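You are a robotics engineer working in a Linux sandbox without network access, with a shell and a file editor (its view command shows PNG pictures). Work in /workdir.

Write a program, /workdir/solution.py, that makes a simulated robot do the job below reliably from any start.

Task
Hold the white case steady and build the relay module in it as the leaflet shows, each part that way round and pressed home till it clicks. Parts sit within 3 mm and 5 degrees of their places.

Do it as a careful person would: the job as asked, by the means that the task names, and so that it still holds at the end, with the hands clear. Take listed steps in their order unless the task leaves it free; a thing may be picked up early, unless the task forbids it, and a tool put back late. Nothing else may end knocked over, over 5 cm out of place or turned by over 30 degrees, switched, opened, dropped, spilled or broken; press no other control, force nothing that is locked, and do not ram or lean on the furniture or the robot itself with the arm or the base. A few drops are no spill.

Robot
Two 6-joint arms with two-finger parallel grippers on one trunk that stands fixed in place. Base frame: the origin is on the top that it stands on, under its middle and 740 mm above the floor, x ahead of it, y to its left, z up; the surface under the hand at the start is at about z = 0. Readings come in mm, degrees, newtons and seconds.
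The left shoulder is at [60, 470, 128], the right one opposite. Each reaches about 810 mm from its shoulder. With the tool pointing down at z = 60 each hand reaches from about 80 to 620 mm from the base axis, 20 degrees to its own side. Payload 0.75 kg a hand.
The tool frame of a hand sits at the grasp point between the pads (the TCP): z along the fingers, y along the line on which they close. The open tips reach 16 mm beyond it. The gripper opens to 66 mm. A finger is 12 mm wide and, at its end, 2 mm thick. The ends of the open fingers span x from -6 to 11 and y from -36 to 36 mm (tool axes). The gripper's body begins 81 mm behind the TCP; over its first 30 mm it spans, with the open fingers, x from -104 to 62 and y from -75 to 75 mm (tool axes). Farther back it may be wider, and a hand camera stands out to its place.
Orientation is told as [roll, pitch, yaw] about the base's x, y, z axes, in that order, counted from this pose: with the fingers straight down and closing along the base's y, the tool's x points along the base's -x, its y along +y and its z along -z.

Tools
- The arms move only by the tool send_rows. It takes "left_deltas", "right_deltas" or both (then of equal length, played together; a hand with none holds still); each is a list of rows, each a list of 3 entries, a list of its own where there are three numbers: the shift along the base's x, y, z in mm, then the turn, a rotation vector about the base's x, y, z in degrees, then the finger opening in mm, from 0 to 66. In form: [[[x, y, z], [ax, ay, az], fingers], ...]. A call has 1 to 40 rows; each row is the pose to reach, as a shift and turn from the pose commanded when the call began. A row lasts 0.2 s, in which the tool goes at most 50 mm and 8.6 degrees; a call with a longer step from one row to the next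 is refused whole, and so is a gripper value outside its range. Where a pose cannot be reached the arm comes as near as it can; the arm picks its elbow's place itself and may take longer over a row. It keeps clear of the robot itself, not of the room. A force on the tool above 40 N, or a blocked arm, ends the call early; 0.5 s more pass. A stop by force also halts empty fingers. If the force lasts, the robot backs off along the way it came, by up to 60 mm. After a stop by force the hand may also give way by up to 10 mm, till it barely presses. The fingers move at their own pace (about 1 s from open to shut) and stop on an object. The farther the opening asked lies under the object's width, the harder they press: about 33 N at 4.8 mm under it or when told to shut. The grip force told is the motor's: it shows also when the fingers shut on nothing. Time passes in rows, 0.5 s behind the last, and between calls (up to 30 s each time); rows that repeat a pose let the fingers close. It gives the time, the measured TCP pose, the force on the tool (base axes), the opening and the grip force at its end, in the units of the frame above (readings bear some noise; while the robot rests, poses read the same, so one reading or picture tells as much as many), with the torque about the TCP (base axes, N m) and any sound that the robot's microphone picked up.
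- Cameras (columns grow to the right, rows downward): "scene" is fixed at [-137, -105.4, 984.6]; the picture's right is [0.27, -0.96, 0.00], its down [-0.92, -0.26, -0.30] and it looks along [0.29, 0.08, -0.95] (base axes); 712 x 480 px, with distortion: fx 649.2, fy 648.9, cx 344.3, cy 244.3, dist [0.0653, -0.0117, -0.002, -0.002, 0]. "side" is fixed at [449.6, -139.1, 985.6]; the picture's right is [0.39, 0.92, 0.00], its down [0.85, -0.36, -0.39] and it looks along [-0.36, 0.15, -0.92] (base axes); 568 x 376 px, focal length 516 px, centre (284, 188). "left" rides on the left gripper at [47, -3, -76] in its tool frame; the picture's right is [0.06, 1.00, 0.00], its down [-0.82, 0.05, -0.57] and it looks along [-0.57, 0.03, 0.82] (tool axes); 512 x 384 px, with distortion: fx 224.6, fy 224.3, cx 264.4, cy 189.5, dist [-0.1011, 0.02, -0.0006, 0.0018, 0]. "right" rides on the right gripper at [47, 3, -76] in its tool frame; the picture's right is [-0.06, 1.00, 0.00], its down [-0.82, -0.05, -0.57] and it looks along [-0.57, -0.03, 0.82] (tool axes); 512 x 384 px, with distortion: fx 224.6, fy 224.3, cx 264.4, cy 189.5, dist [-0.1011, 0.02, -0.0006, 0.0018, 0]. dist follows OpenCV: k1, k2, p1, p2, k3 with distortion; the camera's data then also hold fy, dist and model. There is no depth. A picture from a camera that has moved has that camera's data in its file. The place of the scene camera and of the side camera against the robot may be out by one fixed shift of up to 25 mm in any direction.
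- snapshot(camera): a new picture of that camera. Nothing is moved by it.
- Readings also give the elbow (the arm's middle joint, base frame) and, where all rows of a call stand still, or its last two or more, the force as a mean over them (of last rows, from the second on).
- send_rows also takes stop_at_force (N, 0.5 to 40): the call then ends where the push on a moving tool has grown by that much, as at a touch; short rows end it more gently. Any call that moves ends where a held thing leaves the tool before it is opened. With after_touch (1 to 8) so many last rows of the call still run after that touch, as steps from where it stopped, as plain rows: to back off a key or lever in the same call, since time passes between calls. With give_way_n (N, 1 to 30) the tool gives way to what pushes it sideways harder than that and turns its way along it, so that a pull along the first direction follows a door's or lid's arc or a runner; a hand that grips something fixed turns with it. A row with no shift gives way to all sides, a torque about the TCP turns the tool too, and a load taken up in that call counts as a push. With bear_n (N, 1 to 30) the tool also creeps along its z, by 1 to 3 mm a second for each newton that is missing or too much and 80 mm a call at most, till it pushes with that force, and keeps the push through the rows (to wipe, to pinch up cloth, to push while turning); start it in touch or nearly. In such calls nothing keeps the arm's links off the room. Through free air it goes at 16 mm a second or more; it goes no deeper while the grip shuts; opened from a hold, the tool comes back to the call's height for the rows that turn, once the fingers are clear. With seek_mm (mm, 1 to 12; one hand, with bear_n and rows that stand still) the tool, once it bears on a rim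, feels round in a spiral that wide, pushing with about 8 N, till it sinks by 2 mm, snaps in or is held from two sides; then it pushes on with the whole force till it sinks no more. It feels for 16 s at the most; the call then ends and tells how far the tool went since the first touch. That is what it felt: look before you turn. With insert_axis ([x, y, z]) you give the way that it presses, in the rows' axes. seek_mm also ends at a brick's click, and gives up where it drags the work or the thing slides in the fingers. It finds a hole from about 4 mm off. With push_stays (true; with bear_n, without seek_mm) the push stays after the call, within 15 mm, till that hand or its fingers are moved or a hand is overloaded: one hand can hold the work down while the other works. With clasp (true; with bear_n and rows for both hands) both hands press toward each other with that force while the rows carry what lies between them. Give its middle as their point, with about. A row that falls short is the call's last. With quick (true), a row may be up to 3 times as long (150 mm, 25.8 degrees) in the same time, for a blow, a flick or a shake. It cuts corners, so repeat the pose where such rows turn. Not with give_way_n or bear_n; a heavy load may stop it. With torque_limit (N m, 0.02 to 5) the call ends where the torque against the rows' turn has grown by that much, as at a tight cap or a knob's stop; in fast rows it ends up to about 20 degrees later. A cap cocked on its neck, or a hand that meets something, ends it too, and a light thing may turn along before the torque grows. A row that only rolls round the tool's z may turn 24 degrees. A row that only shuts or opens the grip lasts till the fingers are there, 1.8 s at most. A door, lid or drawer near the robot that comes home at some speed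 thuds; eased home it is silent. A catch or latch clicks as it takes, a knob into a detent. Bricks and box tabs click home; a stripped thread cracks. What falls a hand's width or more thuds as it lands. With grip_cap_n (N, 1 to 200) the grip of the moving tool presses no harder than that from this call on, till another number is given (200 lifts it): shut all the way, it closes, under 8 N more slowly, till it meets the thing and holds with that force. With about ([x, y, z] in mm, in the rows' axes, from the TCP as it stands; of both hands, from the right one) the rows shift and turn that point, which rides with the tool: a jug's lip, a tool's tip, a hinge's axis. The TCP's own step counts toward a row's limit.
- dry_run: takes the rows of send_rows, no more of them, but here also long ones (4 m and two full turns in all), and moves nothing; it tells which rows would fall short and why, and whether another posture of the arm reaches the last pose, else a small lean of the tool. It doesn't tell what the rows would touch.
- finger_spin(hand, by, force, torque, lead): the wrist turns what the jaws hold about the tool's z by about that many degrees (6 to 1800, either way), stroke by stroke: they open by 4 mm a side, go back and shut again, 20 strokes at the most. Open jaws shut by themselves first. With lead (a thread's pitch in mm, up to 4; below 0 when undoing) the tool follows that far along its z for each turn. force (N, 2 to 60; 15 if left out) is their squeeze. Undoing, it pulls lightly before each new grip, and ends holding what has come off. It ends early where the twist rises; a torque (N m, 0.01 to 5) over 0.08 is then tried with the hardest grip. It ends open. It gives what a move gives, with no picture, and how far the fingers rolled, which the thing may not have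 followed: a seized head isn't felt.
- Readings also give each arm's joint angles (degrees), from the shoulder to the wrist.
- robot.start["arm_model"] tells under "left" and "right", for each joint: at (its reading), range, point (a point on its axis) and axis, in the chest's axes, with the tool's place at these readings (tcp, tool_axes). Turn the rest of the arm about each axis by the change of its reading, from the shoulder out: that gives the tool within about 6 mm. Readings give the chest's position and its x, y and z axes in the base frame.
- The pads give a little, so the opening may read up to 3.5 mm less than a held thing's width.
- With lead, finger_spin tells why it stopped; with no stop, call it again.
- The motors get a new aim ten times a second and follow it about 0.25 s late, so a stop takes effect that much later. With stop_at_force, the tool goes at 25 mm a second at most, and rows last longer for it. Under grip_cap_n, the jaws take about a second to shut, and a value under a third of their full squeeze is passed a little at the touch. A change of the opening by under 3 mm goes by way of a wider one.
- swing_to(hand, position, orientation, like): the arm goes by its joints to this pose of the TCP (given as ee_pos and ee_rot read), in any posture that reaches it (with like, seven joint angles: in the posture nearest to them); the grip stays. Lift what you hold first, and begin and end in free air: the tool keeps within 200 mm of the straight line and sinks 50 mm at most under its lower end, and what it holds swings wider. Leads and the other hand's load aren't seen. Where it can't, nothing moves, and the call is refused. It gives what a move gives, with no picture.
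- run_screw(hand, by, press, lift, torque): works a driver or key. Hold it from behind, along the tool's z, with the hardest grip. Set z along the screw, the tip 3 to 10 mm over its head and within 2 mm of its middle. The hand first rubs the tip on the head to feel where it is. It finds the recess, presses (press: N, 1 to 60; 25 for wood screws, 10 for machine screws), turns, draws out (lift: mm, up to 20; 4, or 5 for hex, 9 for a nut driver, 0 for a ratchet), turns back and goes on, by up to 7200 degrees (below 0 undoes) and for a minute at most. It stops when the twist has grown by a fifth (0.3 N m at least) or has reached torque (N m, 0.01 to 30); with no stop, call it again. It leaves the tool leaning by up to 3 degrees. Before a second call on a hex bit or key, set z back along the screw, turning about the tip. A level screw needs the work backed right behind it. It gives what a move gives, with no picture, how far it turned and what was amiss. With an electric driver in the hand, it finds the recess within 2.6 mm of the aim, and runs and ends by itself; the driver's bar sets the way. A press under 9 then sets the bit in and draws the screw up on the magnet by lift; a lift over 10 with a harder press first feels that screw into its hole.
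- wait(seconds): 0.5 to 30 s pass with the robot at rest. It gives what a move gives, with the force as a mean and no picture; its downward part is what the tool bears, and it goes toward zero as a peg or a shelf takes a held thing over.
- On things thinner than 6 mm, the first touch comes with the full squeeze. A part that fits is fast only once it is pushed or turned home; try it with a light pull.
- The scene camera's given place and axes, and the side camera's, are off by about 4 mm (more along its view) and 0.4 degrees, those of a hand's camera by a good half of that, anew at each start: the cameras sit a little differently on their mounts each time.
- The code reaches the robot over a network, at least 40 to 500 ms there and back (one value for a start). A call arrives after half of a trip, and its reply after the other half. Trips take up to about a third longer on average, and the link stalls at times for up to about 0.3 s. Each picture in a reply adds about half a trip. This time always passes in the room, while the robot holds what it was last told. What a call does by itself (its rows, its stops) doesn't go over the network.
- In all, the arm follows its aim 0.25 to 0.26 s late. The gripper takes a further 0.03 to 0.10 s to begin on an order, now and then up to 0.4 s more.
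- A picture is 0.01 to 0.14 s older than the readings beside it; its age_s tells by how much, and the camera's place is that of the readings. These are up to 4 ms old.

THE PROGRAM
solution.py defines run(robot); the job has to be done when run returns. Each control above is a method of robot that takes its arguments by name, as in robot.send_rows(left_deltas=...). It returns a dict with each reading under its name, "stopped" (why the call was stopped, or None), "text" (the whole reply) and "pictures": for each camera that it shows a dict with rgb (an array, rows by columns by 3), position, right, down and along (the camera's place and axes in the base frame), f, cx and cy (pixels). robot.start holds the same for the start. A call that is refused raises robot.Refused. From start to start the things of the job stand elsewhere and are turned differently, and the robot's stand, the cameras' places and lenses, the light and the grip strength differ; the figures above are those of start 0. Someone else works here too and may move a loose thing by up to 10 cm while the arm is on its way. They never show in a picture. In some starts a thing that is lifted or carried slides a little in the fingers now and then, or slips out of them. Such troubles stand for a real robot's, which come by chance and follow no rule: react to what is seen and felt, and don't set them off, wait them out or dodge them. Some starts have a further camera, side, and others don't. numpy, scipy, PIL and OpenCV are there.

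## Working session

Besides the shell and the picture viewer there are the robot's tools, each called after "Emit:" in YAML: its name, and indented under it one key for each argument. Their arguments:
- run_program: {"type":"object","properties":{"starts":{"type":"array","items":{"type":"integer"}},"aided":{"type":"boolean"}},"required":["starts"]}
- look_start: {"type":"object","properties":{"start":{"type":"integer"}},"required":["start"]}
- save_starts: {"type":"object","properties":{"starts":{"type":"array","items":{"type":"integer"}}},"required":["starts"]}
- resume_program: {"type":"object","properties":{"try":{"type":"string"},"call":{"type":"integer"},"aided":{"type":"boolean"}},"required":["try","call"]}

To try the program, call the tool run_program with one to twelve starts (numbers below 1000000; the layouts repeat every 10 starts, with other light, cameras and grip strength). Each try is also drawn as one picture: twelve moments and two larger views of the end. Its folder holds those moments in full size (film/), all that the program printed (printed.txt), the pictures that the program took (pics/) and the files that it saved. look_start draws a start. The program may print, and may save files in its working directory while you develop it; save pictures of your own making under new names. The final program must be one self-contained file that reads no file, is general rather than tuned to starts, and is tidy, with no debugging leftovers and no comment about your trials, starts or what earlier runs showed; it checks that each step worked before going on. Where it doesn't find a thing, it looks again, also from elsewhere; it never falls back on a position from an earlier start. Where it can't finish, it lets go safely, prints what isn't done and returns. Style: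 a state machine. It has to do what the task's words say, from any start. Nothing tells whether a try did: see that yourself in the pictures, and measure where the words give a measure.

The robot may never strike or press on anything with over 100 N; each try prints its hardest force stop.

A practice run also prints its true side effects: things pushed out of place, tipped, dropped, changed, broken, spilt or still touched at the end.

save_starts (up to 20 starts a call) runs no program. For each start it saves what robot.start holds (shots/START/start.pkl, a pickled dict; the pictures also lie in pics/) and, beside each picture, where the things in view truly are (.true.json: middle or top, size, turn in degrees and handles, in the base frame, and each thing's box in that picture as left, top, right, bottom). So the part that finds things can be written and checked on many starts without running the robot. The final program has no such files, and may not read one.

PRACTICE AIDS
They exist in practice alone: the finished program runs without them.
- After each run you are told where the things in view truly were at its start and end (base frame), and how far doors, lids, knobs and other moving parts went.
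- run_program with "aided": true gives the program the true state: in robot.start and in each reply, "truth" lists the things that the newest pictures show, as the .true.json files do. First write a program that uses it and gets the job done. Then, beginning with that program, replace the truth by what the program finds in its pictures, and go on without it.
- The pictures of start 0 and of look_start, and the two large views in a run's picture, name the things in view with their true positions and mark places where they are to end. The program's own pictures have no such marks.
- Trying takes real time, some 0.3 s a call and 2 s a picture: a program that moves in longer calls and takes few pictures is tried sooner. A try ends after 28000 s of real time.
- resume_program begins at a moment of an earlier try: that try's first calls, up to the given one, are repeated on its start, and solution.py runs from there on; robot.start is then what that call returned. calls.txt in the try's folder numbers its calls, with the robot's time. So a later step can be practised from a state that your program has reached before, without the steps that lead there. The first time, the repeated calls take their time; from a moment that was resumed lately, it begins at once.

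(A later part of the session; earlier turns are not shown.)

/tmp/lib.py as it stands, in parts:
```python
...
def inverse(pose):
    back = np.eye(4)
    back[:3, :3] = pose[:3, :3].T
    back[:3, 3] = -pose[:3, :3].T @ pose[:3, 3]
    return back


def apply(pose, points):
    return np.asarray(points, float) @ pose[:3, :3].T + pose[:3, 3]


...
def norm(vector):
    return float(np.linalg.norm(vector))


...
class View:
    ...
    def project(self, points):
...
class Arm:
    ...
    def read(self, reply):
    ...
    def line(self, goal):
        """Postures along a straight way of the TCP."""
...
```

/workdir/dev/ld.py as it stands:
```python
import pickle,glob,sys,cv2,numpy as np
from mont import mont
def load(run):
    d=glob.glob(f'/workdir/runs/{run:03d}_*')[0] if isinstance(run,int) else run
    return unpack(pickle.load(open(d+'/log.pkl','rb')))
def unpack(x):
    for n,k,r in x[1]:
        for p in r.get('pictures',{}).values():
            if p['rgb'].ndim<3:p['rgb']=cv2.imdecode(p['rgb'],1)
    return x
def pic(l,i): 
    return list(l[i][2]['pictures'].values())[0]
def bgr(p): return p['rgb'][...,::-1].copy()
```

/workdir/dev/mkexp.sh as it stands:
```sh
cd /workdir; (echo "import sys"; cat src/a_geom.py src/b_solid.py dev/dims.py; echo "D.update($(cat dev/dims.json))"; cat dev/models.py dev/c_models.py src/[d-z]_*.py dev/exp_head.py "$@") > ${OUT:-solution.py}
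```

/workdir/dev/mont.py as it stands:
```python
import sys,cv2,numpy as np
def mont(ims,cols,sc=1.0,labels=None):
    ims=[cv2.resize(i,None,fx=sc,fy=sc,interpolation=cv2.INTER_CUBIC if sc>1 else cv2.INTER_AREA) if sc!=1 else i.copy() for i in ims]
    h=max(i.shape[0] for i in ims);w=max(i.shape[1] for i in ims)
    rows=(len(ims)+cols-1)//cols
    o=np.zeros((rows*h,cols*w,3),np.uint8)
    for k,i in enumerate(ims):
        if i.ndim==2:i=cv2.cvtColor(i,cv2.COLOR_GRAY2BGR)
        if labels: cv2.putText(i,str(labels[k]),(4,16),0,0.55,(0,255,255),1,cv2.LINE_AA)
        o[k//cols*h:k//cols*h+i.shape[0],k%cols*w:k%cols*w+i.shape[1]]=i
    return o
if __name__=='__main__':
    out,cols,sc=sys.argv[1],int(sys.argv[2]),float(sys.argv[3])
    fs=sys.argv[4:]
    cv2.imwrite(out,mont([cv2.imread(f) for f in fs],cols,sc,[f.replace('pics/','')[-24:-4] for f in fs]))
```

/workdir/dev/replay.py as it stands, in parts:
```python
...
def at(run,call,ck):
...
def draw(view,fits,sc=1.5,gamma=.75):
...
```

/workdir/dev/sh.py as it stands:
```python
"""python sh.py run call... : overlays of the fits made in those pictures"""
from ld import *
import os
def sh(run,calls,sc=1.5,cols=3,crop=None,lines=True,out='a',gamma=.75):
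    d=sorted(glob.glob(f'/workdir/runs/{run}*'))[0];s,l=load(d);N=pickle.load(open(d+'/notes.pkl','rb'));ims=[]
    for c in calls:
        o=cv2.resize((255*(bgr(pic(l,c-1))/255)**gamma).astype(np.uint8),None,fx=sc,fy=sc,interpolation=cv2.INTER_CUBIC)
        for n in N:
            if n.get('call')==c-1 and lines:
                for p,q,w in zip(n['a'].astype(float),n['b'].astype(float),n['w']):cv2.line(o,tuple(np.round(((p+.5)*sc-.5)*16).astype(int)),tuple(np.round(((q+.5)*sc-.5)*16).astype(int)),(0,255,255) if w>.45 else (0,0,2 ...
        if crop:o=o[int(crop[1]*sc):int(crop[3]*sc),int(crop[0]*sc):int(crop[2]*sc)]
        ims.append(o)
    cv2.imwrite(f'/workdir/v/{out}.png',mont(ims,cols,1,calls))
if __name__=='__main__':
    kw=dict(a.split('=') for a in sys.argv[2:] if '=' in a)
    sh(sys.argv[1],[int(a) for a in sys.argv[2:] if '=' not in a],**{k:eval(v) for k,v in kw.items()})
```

```bash
cd /workdir; cat runs/027_start28/trace.txt | cut -c1-330 | awk '/HOLD board/{f=1} f' | head -60; cd dev; python sh.py 027_start28 35 37 44 sc=1.3 cols=3
```

```text
CK 22 (22) HOLD board 81s
   rate 25 right case q 0.69 sup 0.84 at [168.  -6.  -1.] -91 tilt 1.0
   see 27 case sup 0.81 n 244 [ 0.1  0.8 -0.5 -0.   0.3 -0.2] tilt 1.1 z -1.2
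CK 29 (29) PICK board 90s
   rate 31 left case q 0.74 sup 0.82 at [167.  -6.   0.] -91 tilt 0.2
   see 33 case sup 0.75 n 414 [ 0.4 -0.1  0.2 -0.2  0.1  0. ] tilt 0.3 z 0.2
   rate 35 left board q 0.53 sup 0.73 at [ 55. 296.  13.] -71 tilt 0.8
   rate 35 left board q 0.49 sup 0.73 at [ 55. 296.  13.] -71 tilt 0.8
   see 37 board sup 0.81 n 543 [-0.1 -0.2  0.1  0.1  0.1  0.1] tilt 0.7 z 12.8
   see 44 board sup 0.20 n 469 [-0.   0.  -2.  -0.5 -0.2  0. ] tilt 1.8 z 53.6
   see 44 board sup 0.20 n 482 [ 0.2 -0.4 -2.6  1.4  0.3 -0.3] tilt 1.9 z 52.9
CK 44 (44) ALIGN board 116s
ALIGN: no free way for the left arm
CK 44 (44) RECOVER board 118s
CK 47 (47) CHOOSE board 124s
  plan 12 take 14 board y90p-30 hold 14 y0p28 x 101
CK 47 (47) FIND board 124s
   rate 54 scene board q 0.67 sup 0.82 at [ 50. 280.  12.] -66 tilt 1.2
   rate 54 scene board q 0.54 sup 0.69 at [ 49. 279.  14.] 114 tilt 1.5
   rate 54 side board q 0.11 sup 0.31 at [11. 16. 16.] -68 tilt 2.5
   rate 54 side board q 0.05 sup 0.29 at [ 50. 111.  21.] 120 tilt 2.2
   rate 54 side board q 0.00 sup 0.00 at [ 409. -421.   12.] -69 tilt 0.0
   rate 54 side board q 0.00 sup 0.00 at [ 414. -395.   12.] -170 tilt 0.0
   rate 54 side board q 0.14 sup 0.30 at [116. 114.   9.] 33 tilt 1.0
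   rate 56 left board q 0.51 sup 0.73 at [ 52. 280.  13.] -67 tilt 0.1
   rate 56 left board q 0.33 sup 0.57 at [ 52. 280.  13.] 114 tilt 1.6
 chart [ 0.2  0.4  0.2  0.3  0.8  3.2 -0.1  0.1  0.3 -0.5  2.3 -0.6] [ -5.  -13.8  -7.7] [('tray', 230, -250, -87), ('case', 167, -7, -91), ('board', 51, 280, -67), ('hood', 189, 267, -103), ('leaflet', 479, 8, -79), ('plug 1', -17, -127, -65), ('plug 2', 70, -178, -123), ('plug 3', -4, -291, 76), ('plug 4', 11, -223, 79)]
CK 56 (56) CHOOSE board 141s
  plan 12 take 14 board y90p-30 hold 14 y0p28 x 101
CK 56 (56) HOLD board 141s
   rate 59 right case q 0.68 sup 0.82 at [168.  -6.  -1.] -91 tilt 0.9
   see 61 case sup 0.85 n 247 [ 0.1  0.3 -0.2 -0.3  0.4 -0. ] tilt 1.2 z -1.3
CK 68 (68) PICK board 152s
   rate 70 left case q 0.72 sup 0.79 at [168.  -4.   3.] -91 tilt 0.6
   see 72 case sup 0.76 n 424 [1.  0.2 0.2 0.  0.2 0.2] tilt 0.7 z 2.0
   rate 74 left board q 0.51 sup 0.75 at [ 51. 280.  13.] -67 tilt 0.7
   rate 74 left board q 0.51 sup 0.75 at [ 51. 280.  13.] -67 tilt 0.7
   see 76 board sup 0.78 n 540 [ 0.4 -0.6  0.1  0.1  0.1 -0.1] tilt 0.5 z 12.6
   see 82 board sup 0.67 n 454 [-0.1  0.6 -1.6 -2.4 -2.4  0. ] tilt 3.8 z 58.9
CK 82 (82) ALIGN board 171s
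   see 84 board sup 0.77 n 457 [-0.2 -0.1 -0.1 -0.2  0.6 -0.3] tilt 2.2 z 61.2
   see 86 board sup 0.74 n 506 [-0.1 -0.1 -0.  -0.2  0.7 -0.4] tilt 1.9 z 21.7
   see 86 case sup 0.66 n 105 [-1.7  0.6  2.5  0.1  0.2 -0.2] tilt 0.8 z 4.4
  offset 86 9.3 [ 2.2 -1.8  0. ] [-0.2  0.4 -0.2]
   see 90 board sup 0.75 n 455 [-0.2 -0.  -0.1 -0.2  0.7 -0.3] tilt 1.0 z 22.0
   see 90 case sup 0.66 n 123 [0.  0.4 0.1 0.  0.1 0.1] tilt 0.8 z 4.5
  offset 90 9.5 [ 0.2 -0.6  0. ] [-0.3 -0.7  0.3]
CK 90 (90) PRESS board 186s
  offset 92 -1.4 [-0.6 -6.9  0. ] [-2.2 -1.3  1.7]
  ! 93 ['heard: snap']
   see 94 board sup 0.46 n 494 [-0.   0.3  0.2  0.2 -0.1 -0.1] tilt 4.5 z 9.3
   see 94 board sup 0.64 n 499 [-0.   1.1 -0.2  4.1 -0.4 -1.1] tilt 1.4 z 8.8
   see 94 case sup 0.28 n 176 [-1.3  1.6  1.1 -0.   0.2  0.1] tilt 1.0 z 5.7
  offset 94 -3.4 [-0.4 -9.9  0. ] [-4.4 -1.8  2.8]
CK 94 (94) RELEASE board 193s
   see 98 case sup 0.77 n 784 [ 0.4 -2.4 -3.8 -0.5 -2.2  0.8] tilt 1.5 z 0.7
   see 98 board sup 0.78 n 630 [ 0.  -0.1  0.3  0.1  0.  -0. ] tilt 1.5 z 9.0
CK 98 (98) CHOOSE orange relay 1 199s
  plan 12 take 14 orange relay 1 y180p-30 hold 15 y180p22 x -101
CK 98 (98) HOLD orange relay 1 199s
```

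View /workdir/v/a.png

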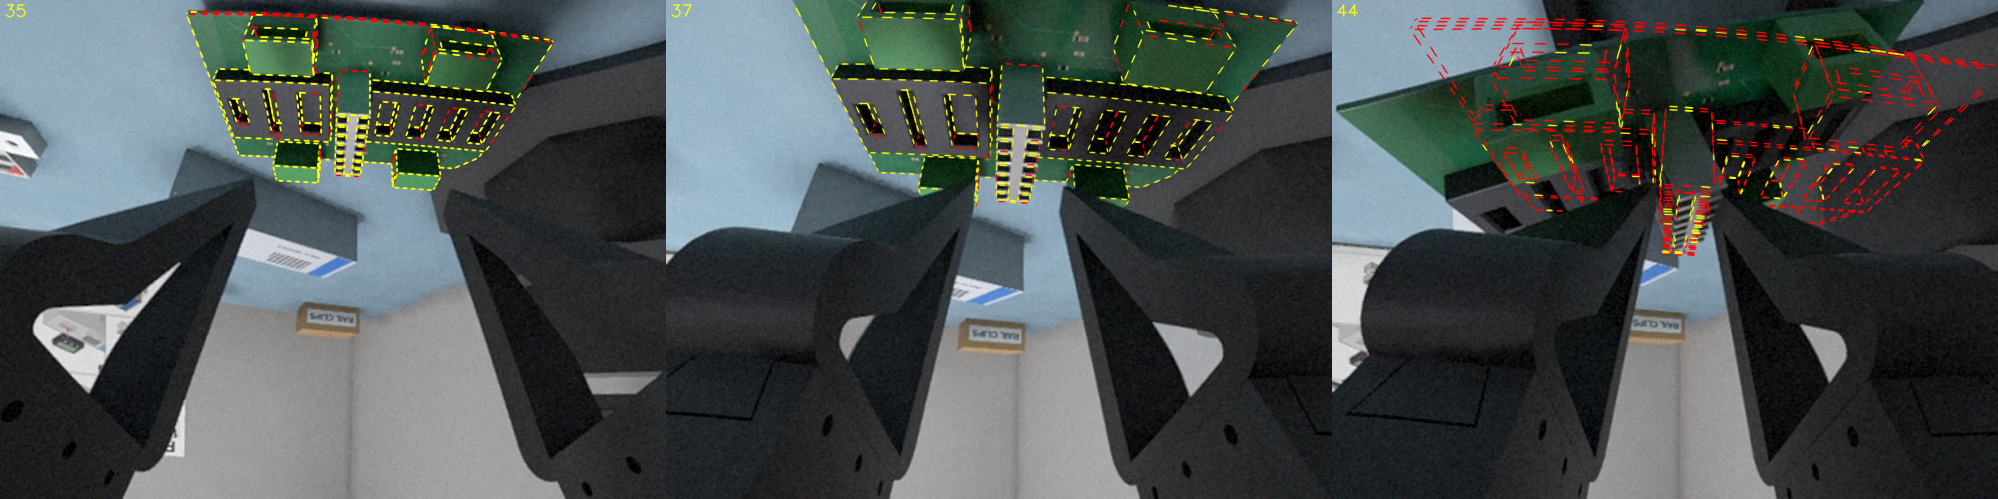

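```bash
cd /workdir/dev; sed -n 36,48p ../runs/027_start28/calls.txt | cut -c1-200; python - <<'E'
from ld import *
s,l=load('/workdir/runs/027_start28')
for i in range(35,47):
    n,k,r=l[i]
    if n!='snapshot':print(i+1,n,len(k.get('left_deltas',[])),r['left_ee_pos'],r['left_ee_rot'],r['left_opening'],r['left_finger_force'],r['left_contact_force'],r.get('heard'),r['stopped'])
E
```

```text
36 93.9 s send_rows
37 94.3 s snapshot
38 96.3 s send_rows
39 97.5 s send_rows
40 98.7 s send_rows
41 99.8 s send_rows
42 101.8 s send_rows
43 103.5 s send_rows
44 103.8 s snapshot
45 107.9 s send_rows
46 109.1 s send_rows
47 111.0 s send_rows
48 112.0 s send_rows
36 send_rows 5 [53.2, 285.5, 70.7] [0.9, -28.2, 16.0] 29.9 0.0 [-1.4, -0.4, 4.0] None None
38 send_rows 5 [54.7, 284.9, 45.8] [1.1, -28.5, 15.8] 29.9 0.1 [0.4, -1.5, 3.6] None None
39 send_rows 2 [54.5, 284.7, 45.1] [1.1, -28.5, 15.7] 29.9 0.1 [-0.1, -0.2, 3.0] None None
40 send_rows 2 [53.2, 284.9, 44.9] [1.1, -28.5, 15.3] 29.9 0.0 [-1.9, -5.7, -1.6] None None
41 send_rows 1 [52.7, 285.0, 45.0] [1.1, -28.5, 15.1] 13.3 33.0 [-0.9, -6.0, -0.2] None None
42 send_rows 6 [51.8, 286.7, 55.5] [1.2, -28.3, 14.9] 13.3 33.0 [-1.2, -0.7, -7.8] None None
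43 send_rows 5 [50.0, 292.5, 87.7] [2.3, -28.4, 15.9] 18.7 33.3 [-0.7, 3.9, -20.9] None None
45 send_rows 1 [51.2, 285.2, 94.0] [0.4, -28.4, 15.6] 16.2 32.6 [-0.1, -5.1, -4.4] None None
46 send_rows 1 [51.2, 285.3, 94.0] [0.9, -28.4, 14.6] 30.2 0.1 [-1.3, -4.2, -1.2] None None
47 send_rows 6 [54.6, 281.4, 137.1] [-0.2, -28.6, 13.3] 30.2 0.1 [-0.7, -0.9, -4.9] None None
```

```bash
cd /workdir/dev; python - <<'E'
from ld import *
s,l=load('/workdir/runs/027_start28')
ims=[]
def g(x):return (255*(x/255)**.55).astype(np.uint8)
a=bgr(s['pictures']['scene']);ims.append(g(cv2.resize(a[150:450,0:300],None,fx=2.2,fy=2.2,interpolation=cv2.INTER_CUBIC)))
if 'side' in s['pictures']:
    a=bgr(s['pictures']['side']);ims.append(g(cv2.resize(a[0:300,268:568],None,fx=2.2,fy=2.2,interpolation=cv2.INTER_CUBIC)))
for i,(n,k,r) in enumerate(l[:60]):
    if n=='snapshot':print(i+1,k,end=' ')
ims.append(g(cv2.resize(bgr(pic(l,55)),None,fx=1.7,fy=1.72)))
ims.append(g(cv2.resize(bgr(pic(l,43)),None,fx=1.7,fy=1.72)))
cv2.imwrite('/workdir/v/a.png',mont(ims,2,1))
E
```

```text
3 {'camera': 'left'} 6 {'camera': 'right'} 7 {'camera': 'scene'} 8 {'camera': 'side'} 9 {'camera': 'scene'} 10 {'camera': 'side'} 12 {'camera': 'right'} 14 {'camera': 'left'} 16 {'camera': 'left'} 18 {'camera': 'left'} 20 {'camera': 'right'} 22 {'camera': 'right'} 25 {'camera': 'right'} 27 {'camera': 'right'} 31 {'camera': 'left'} 33 {'camera': 'left'} 35 {'camera': 'left'} 37 {'camera': 'left'} 44 {'camera': 'left'} 53 {'camera': 'scene'} 54 {'camera': 'side'} 56 {'camera': 'left'} 59 {'camera': 'right'} 
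```

View /workdir/v/a.png

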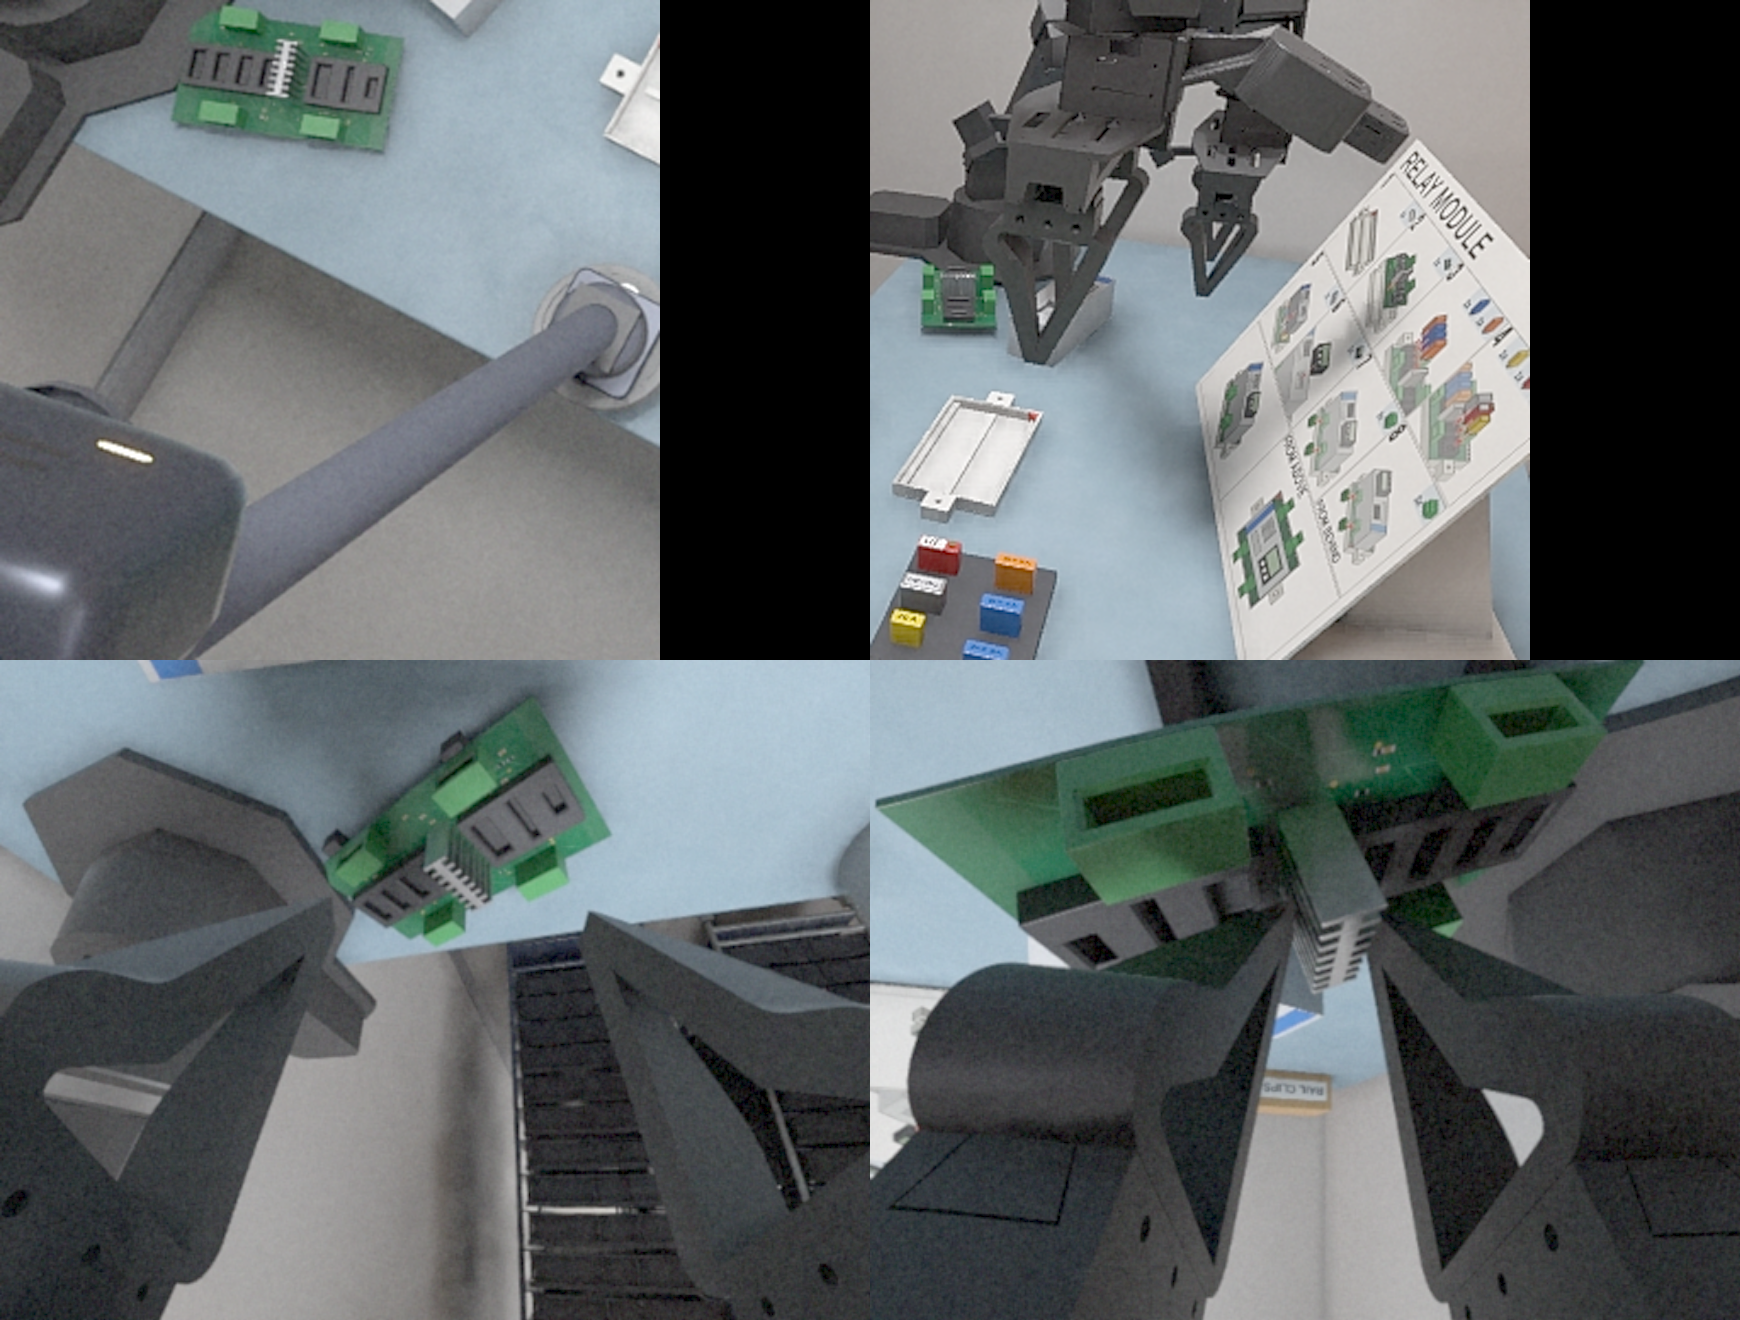

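```bash
cd /workdir/dev; OUT=/tmp/lib.py sh mkexp.sh; cat > /tmp/x.py <<'E'
exec(open('replay.py').read())
ims=[]
for call,ck in ((16,22),(35,29),(37,29),(56,56)):
    job,v=at('027_start28',call,('027_start28',ck))
    sc=1.7
    o=draw(v,[],sc,.5)
    for z,col in ((0,(0,0,255)),(12,(0,255,255)),(30,(0,255,0))):
        P=np.array([[60+106*np.cos(a),470+106*np.sin(a),z] for a in np.radians(np.arange(22.5,400,45))])
        P=np.concatenate([np.linspace(a,b,10) for a,b in zip(P,P[1:])])
        C=apply(inverse(v.pose),P);ok=(C[:,2]>0.5*norm(C[:,:2],axis=1));px=v.project(C)*sc
        for p,q,k in zip(px,px[1:],ok[:-1]&ok[1:]):
            if k:cv2.line(o,tuple(p.astype(int)),tuple(q.astype(int)),col,1,cv2.LINE_AA)
    ims.append(o)
cv2.imwrite('/workdir/v/a.png',mont(ims,2,1))
E
python - < /tmp/x.py
```

```text
Traceback (most recent call last):
  File "<stdin>", line 10, in <module>
TypeError: norm() got an unexpected keyword argument 'axis'
```

```bash
cd /workdir/dev; sed -i 's/norm(C\[:,:2\],axis=1)/np.linalg.norm(C[:,:2],axis=1)/' /tmp/x.py; python - < /tmp/x.py && echo ok
```

```text
ok
```

View /workdir/v/a.png

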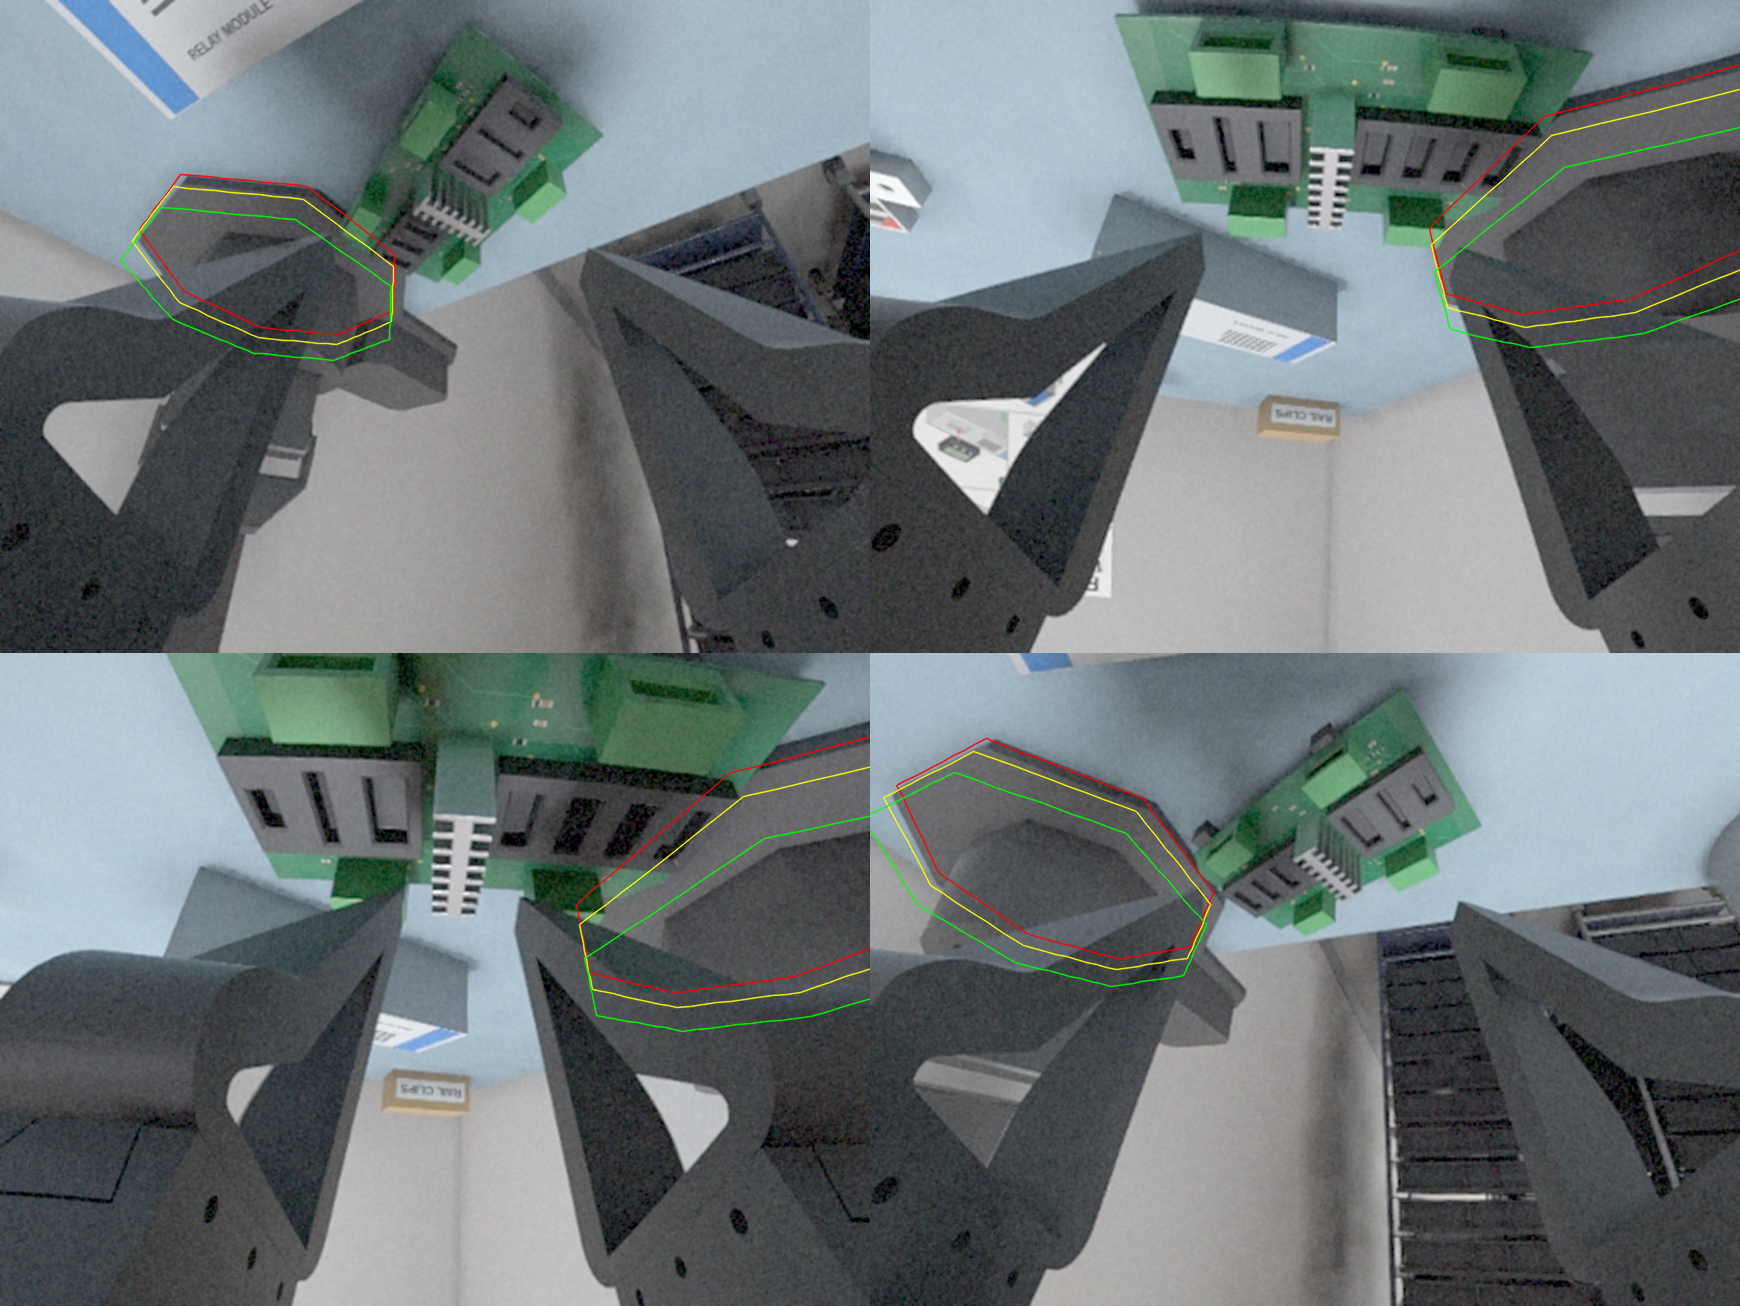

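```bash
cd /workdir/dev; python - <<'E'
from ld import *
s,l=load('/workdir/runs/027_start28')
for i in list(range(39,47))+list(range(76,98)):
    n,k,r=l[i]
    if n!='snapshot':print(i+1,n,len(k.get('left_deltas',[])),np.round(k.get('left_deltas',[[0]])[-1][0],1),r['left_ee_pos'],r['left_ee_rot'],r['left_opening'],r['left_finger_force'],r['left_contact_force'],r['left_wrist_torque'],r.get('heard'),r['stopped'],r['left_joint angles'])
print(l[42][2]['text'])
E
python sh.py 027_start28 82 84 86 90 94 98 sc=1.3 cols=3
```

```text
40 send_rows 2 [-0.9  0.3  3.4] [53.2, 284.9, 44.9] [1.1, -28.5, 15.3] 29.9 0.0 [-1.9, -5.7, -1.6] [-0.08, 0.05, 0.01] None None [114.5, -6.9, 0.0, 142.0, -22.6, 66.6, 143.1]
41 send_rows 1 [0. 0. 0.] [52.7, 285.0, 45.0] [1.1, -28.5, 15.1] 13.3 33.0 [-0.9, -6.0, -0.2] [-0.11, 0.11, 0.05] None None [114.7, -6.9, 0.0, 142.0, -22.7, 66.6, 143.2]
42 send_rows 6 [-2.2 -3.2 13.9] [51.8, 286.7, 55.5] [1.2, -28.3, 14.9] 13.3 33.0 [-1.2, -0.7, -7.8] [-0.19, 0.11, -0.08] None None [115.0, -9.0, 0.0, 141.4, -22.0, 69.0, 142.0]
43 send_rows 5 [ 0.5  1.6 38.5] [50.0, 292.5, 87.7] [2.3, -28.4, 15.9] 18.7 33.3 [-0.7, 3.9, -20.9] [-0.72, 0.11, 0.02] None None [115.1, -13.8, 0.0, 138.3, -19.9, 77.5, 139.6]
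45 send_rows 1 [ 0.7  1.5 -3.1] [51.2, 285.2, 94.0] [0.4, -28.4, 15.6] 16.2 32.6 [-0.1, -5.1, -4.4] [-0.16, -0.16, 0.03] None None [115.2, -14.5, 0.0, 137.5, -21.3, 77.6, 139.3]
46 send_rows 1 [0. 0. 0.] [51.2, 285.3, 94.0] [0.9, -28.4, 14.6] 30.2 0.1 [-1.3, -4.2, -1.2] [-0.12, 0.09, -0.11] None None [115.2, -14.5, 0.0, 137.6, -21.3, 77.6, 138.4]
47 send_rows 6 [ 1.8 -5.8 47.3] [54.6, 281.4, 137.1] [-0.2, -28.6, 13.3] 30.2 0.1 [-0.7, -0.9, -4.9] [-0.18, 0.09, -0.08] None None [115.1, -19.5, 0.0, 132.6, -22.2, 85.7, 133.7]
77 send_rows 5 [ -1.2   0.7 -24.1] [52.0, 269.4, 45.8] [1.0, -28.6, 20.0] 29.9 0.1 [-0.1, -1.6, 3.8] [0.18, -0.1, 0.06] None None [112.3, -3.5, 0.0, 137.9, -21.7, 68.0, 144.6]
78 send_rows 2 [-2.5 -3.2  4.2] [51.1, 269.6, 45.8] [1.0, -28.6, 19.7] 29.9 0.1 [0.1, -0.5, -1.6] [-0.07, 0.04, -0.02] None None [112.5, -3.5, 0.0, 137.9, -21.7, 67.9, 144.7]
79 send_rows 1 [0. 0. 0.] [50.6, 269.9, 45.7] [1.1, -28.5, 19.7] 13.3 33.5 [-2.2, -3.0, 1.2] [0.05, -0.17, 0.03] None None [112.5, -3.5, 0.0, 137.9, -21.5, 67.9, 144.6]
80 send_rows 5 [-1.1 -0.7 14.2] [50.6, 272.6, 55.7] [1.5, -28.5, 19.8] 13.3 32.5 [1.0, -0.6, -7.7] [-0.2, 0.09, -0.1] None None [112.5, -5.4, 0.0, 137.4, -20.8, 70.3, 143.6]
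81 send_rows 5 [ 0.9  1.8 38.5] [50.1, 270.4, 93.6] [1.0, -28.3, 20.2] 13.7 32.6 [1.2, -2.5, -9.3] [-0.4, 0.07, -0.1] None None [112.5, -10.5, 0.0, 133.8, -20.1, 78.2, 140.8]
83 send_rows 20 [ 117.8 -283.4    5.2] [165.5, -10.2, 99.6] [5.1, -31.8, -6.2] 13.3 33.2 [0.0, 10.9, -1.1] [0.14, -0.1, 0.1] None None [90.1, 29.7, 0.0, 77.8, -33.0, 77.0, 94.2]
85 send_rows 7 [  1.   -2.6 -44.1] [165.7, -16.7, 60.2] [4.7, -31.7, -6.5] 13.3 32.7 [-0.1, -2.2, 1.9] [0.15, 0.02, 0.12] None None [90.0, 33.3, 0.0, 79.5, -33.8, 72.0, 96.9]
87 send_rows 4 [ 1.7  0.4 16.9] [168.2, -14.2, 55.0] [4.4, -31.8, -5.9] 13.3 33.2 [-0.3, -12.5, -4.5] [-0.02, -0.01, 0.02] None None [89.7, 33.3, 0.0, 80.6, -34.0, 71.1, 97.9]
88 send_rows 2 [-2.8 -0.3  4.9] [167.7, -13.8, 59.6] [3.8, -31.7, -5.5] 13.3 33.0 [0.5, -12.8, -2.9] [0.11, 0.02, 0.09] None None [89.7, 32.6, 0.0, 80.9, -33.9, 71.0, 97.9]
89 send_rows 2 [-0.3 -2.6 -6.1] [167.4, -14.2, 60.6] [3.5, -31.8, -5.3] 13.3 33.6 [1.3, 6.3, -3.9] [-0.02, -0.03, -0.06] None None [89.8, 32.5, 0.0, 80.9, -34.0, 70.8, 98.1]
91 send_rows 8 [  0.3   3.  -18. ] [167.5, -14.4, 56.2] [3.5, -32.1, -5.6] 13.3 33.1 [0.9, 4.3, -0.3] [-0.11, 0.06, -0.02] None None [89.9, 32.8, 0.0, 81.3, -34.5, 70.2, 98.5]
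92 send_rows 6 [-10.    5.6 -16.2] [162.3, -13.1, 49.9] [2.7, -29.9, -3.5] 13.7 33.4 [3.4, -1.7, 6.8] [-0.39, -0.41, 0.09] None None [89.7, 33.1, 0.0, 81.3, -32.1, 69.9, 99.4]
93 send_rows 6 [-11.3   5.2 -14. ] [160.8, -13.0, 48.0] [2.0, -27.7, -2.1] 13.7 33.0 [7.9, -7.0, 17.1] [-0.18, -0.53, 0.04] snap None [89.1, 32.9, 0.0, 81.3, -29.8, 69.3, 99.0]
95 send_rows 6 [ 15.2 -11.3  36. ] [161.5, -13.0, 48.5] [1.9, -27.8, -2.1] 13.7 33.4 [1.5, 0.5, -4.6] [-0.2, 0.05, -0.06] None None [89.0, 32.9, 0.0, 81.3, -29.9, 69.3, 99.0]
96 send_rows 1 [0. 0. 0.] [161.6, -13.1, 48.7] [1.9, -27.7, -2.1] 29.5 0.0 [1.2, -0.5, -2.6] [-0.05, -0.03, -0.05] None None [89.0, 32.8, 0.0, 81.2, -29.8, 69.3, 98.9]
97 send_rows 7 [ 0.7  1.5 61. ] [161.8, -13.1, 102.7] [1.6, -27.6, -1.8] 29.5 0.1 [1.1, 0.3, -4.9] [-0.22, -0.01, -0.13] None None [88.9, 29.0, 0.0, 76.9, -28.5, 76.3, 94.9]
t: 103.5
left_ee_pos: [50.0, 292.5, 87.7]
left_ee_rot: [2.3, -28.4, 15.9]
left_contact_force: [-0.7, 3.9, -20.9]
left_wrist_torque: [-0.72, 0.11, 0.02]
left_opening: 18.7
left_finger_force: 33.3
left_joint angles: [115.1, -13.8, 0.0, 138.3, -19.9, 77.5, 139.6]
left_elbow: [66.0, 481.9, 434.2]
right_ee_pos: [172.5, -101.5, 22.0]
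right_ee_rot: [1.0, 30.8, -92.4]
right_contact_force: [-0.2, -1.0, 4.4]
right_wrist_torque: [0.01, 0.09, 0.07]
right_opening: 23.4
right_finger_force: 32.9
right_joint angles: [68.5, 5.8, 0.0, 133.3, 38.5, 14.0, 125.8]
right_elbow: [93.1, -387.1, 420.0]
left joints allow a turn about the tool's z of: [310.0, -30.0]
chest position: [-0.1, 0.0, 128.1]
chest axes: [[1.0, 0.0, 0.0], [0.0, 1.0, 0.0], [0.0, 0.0, 1.0]]
```

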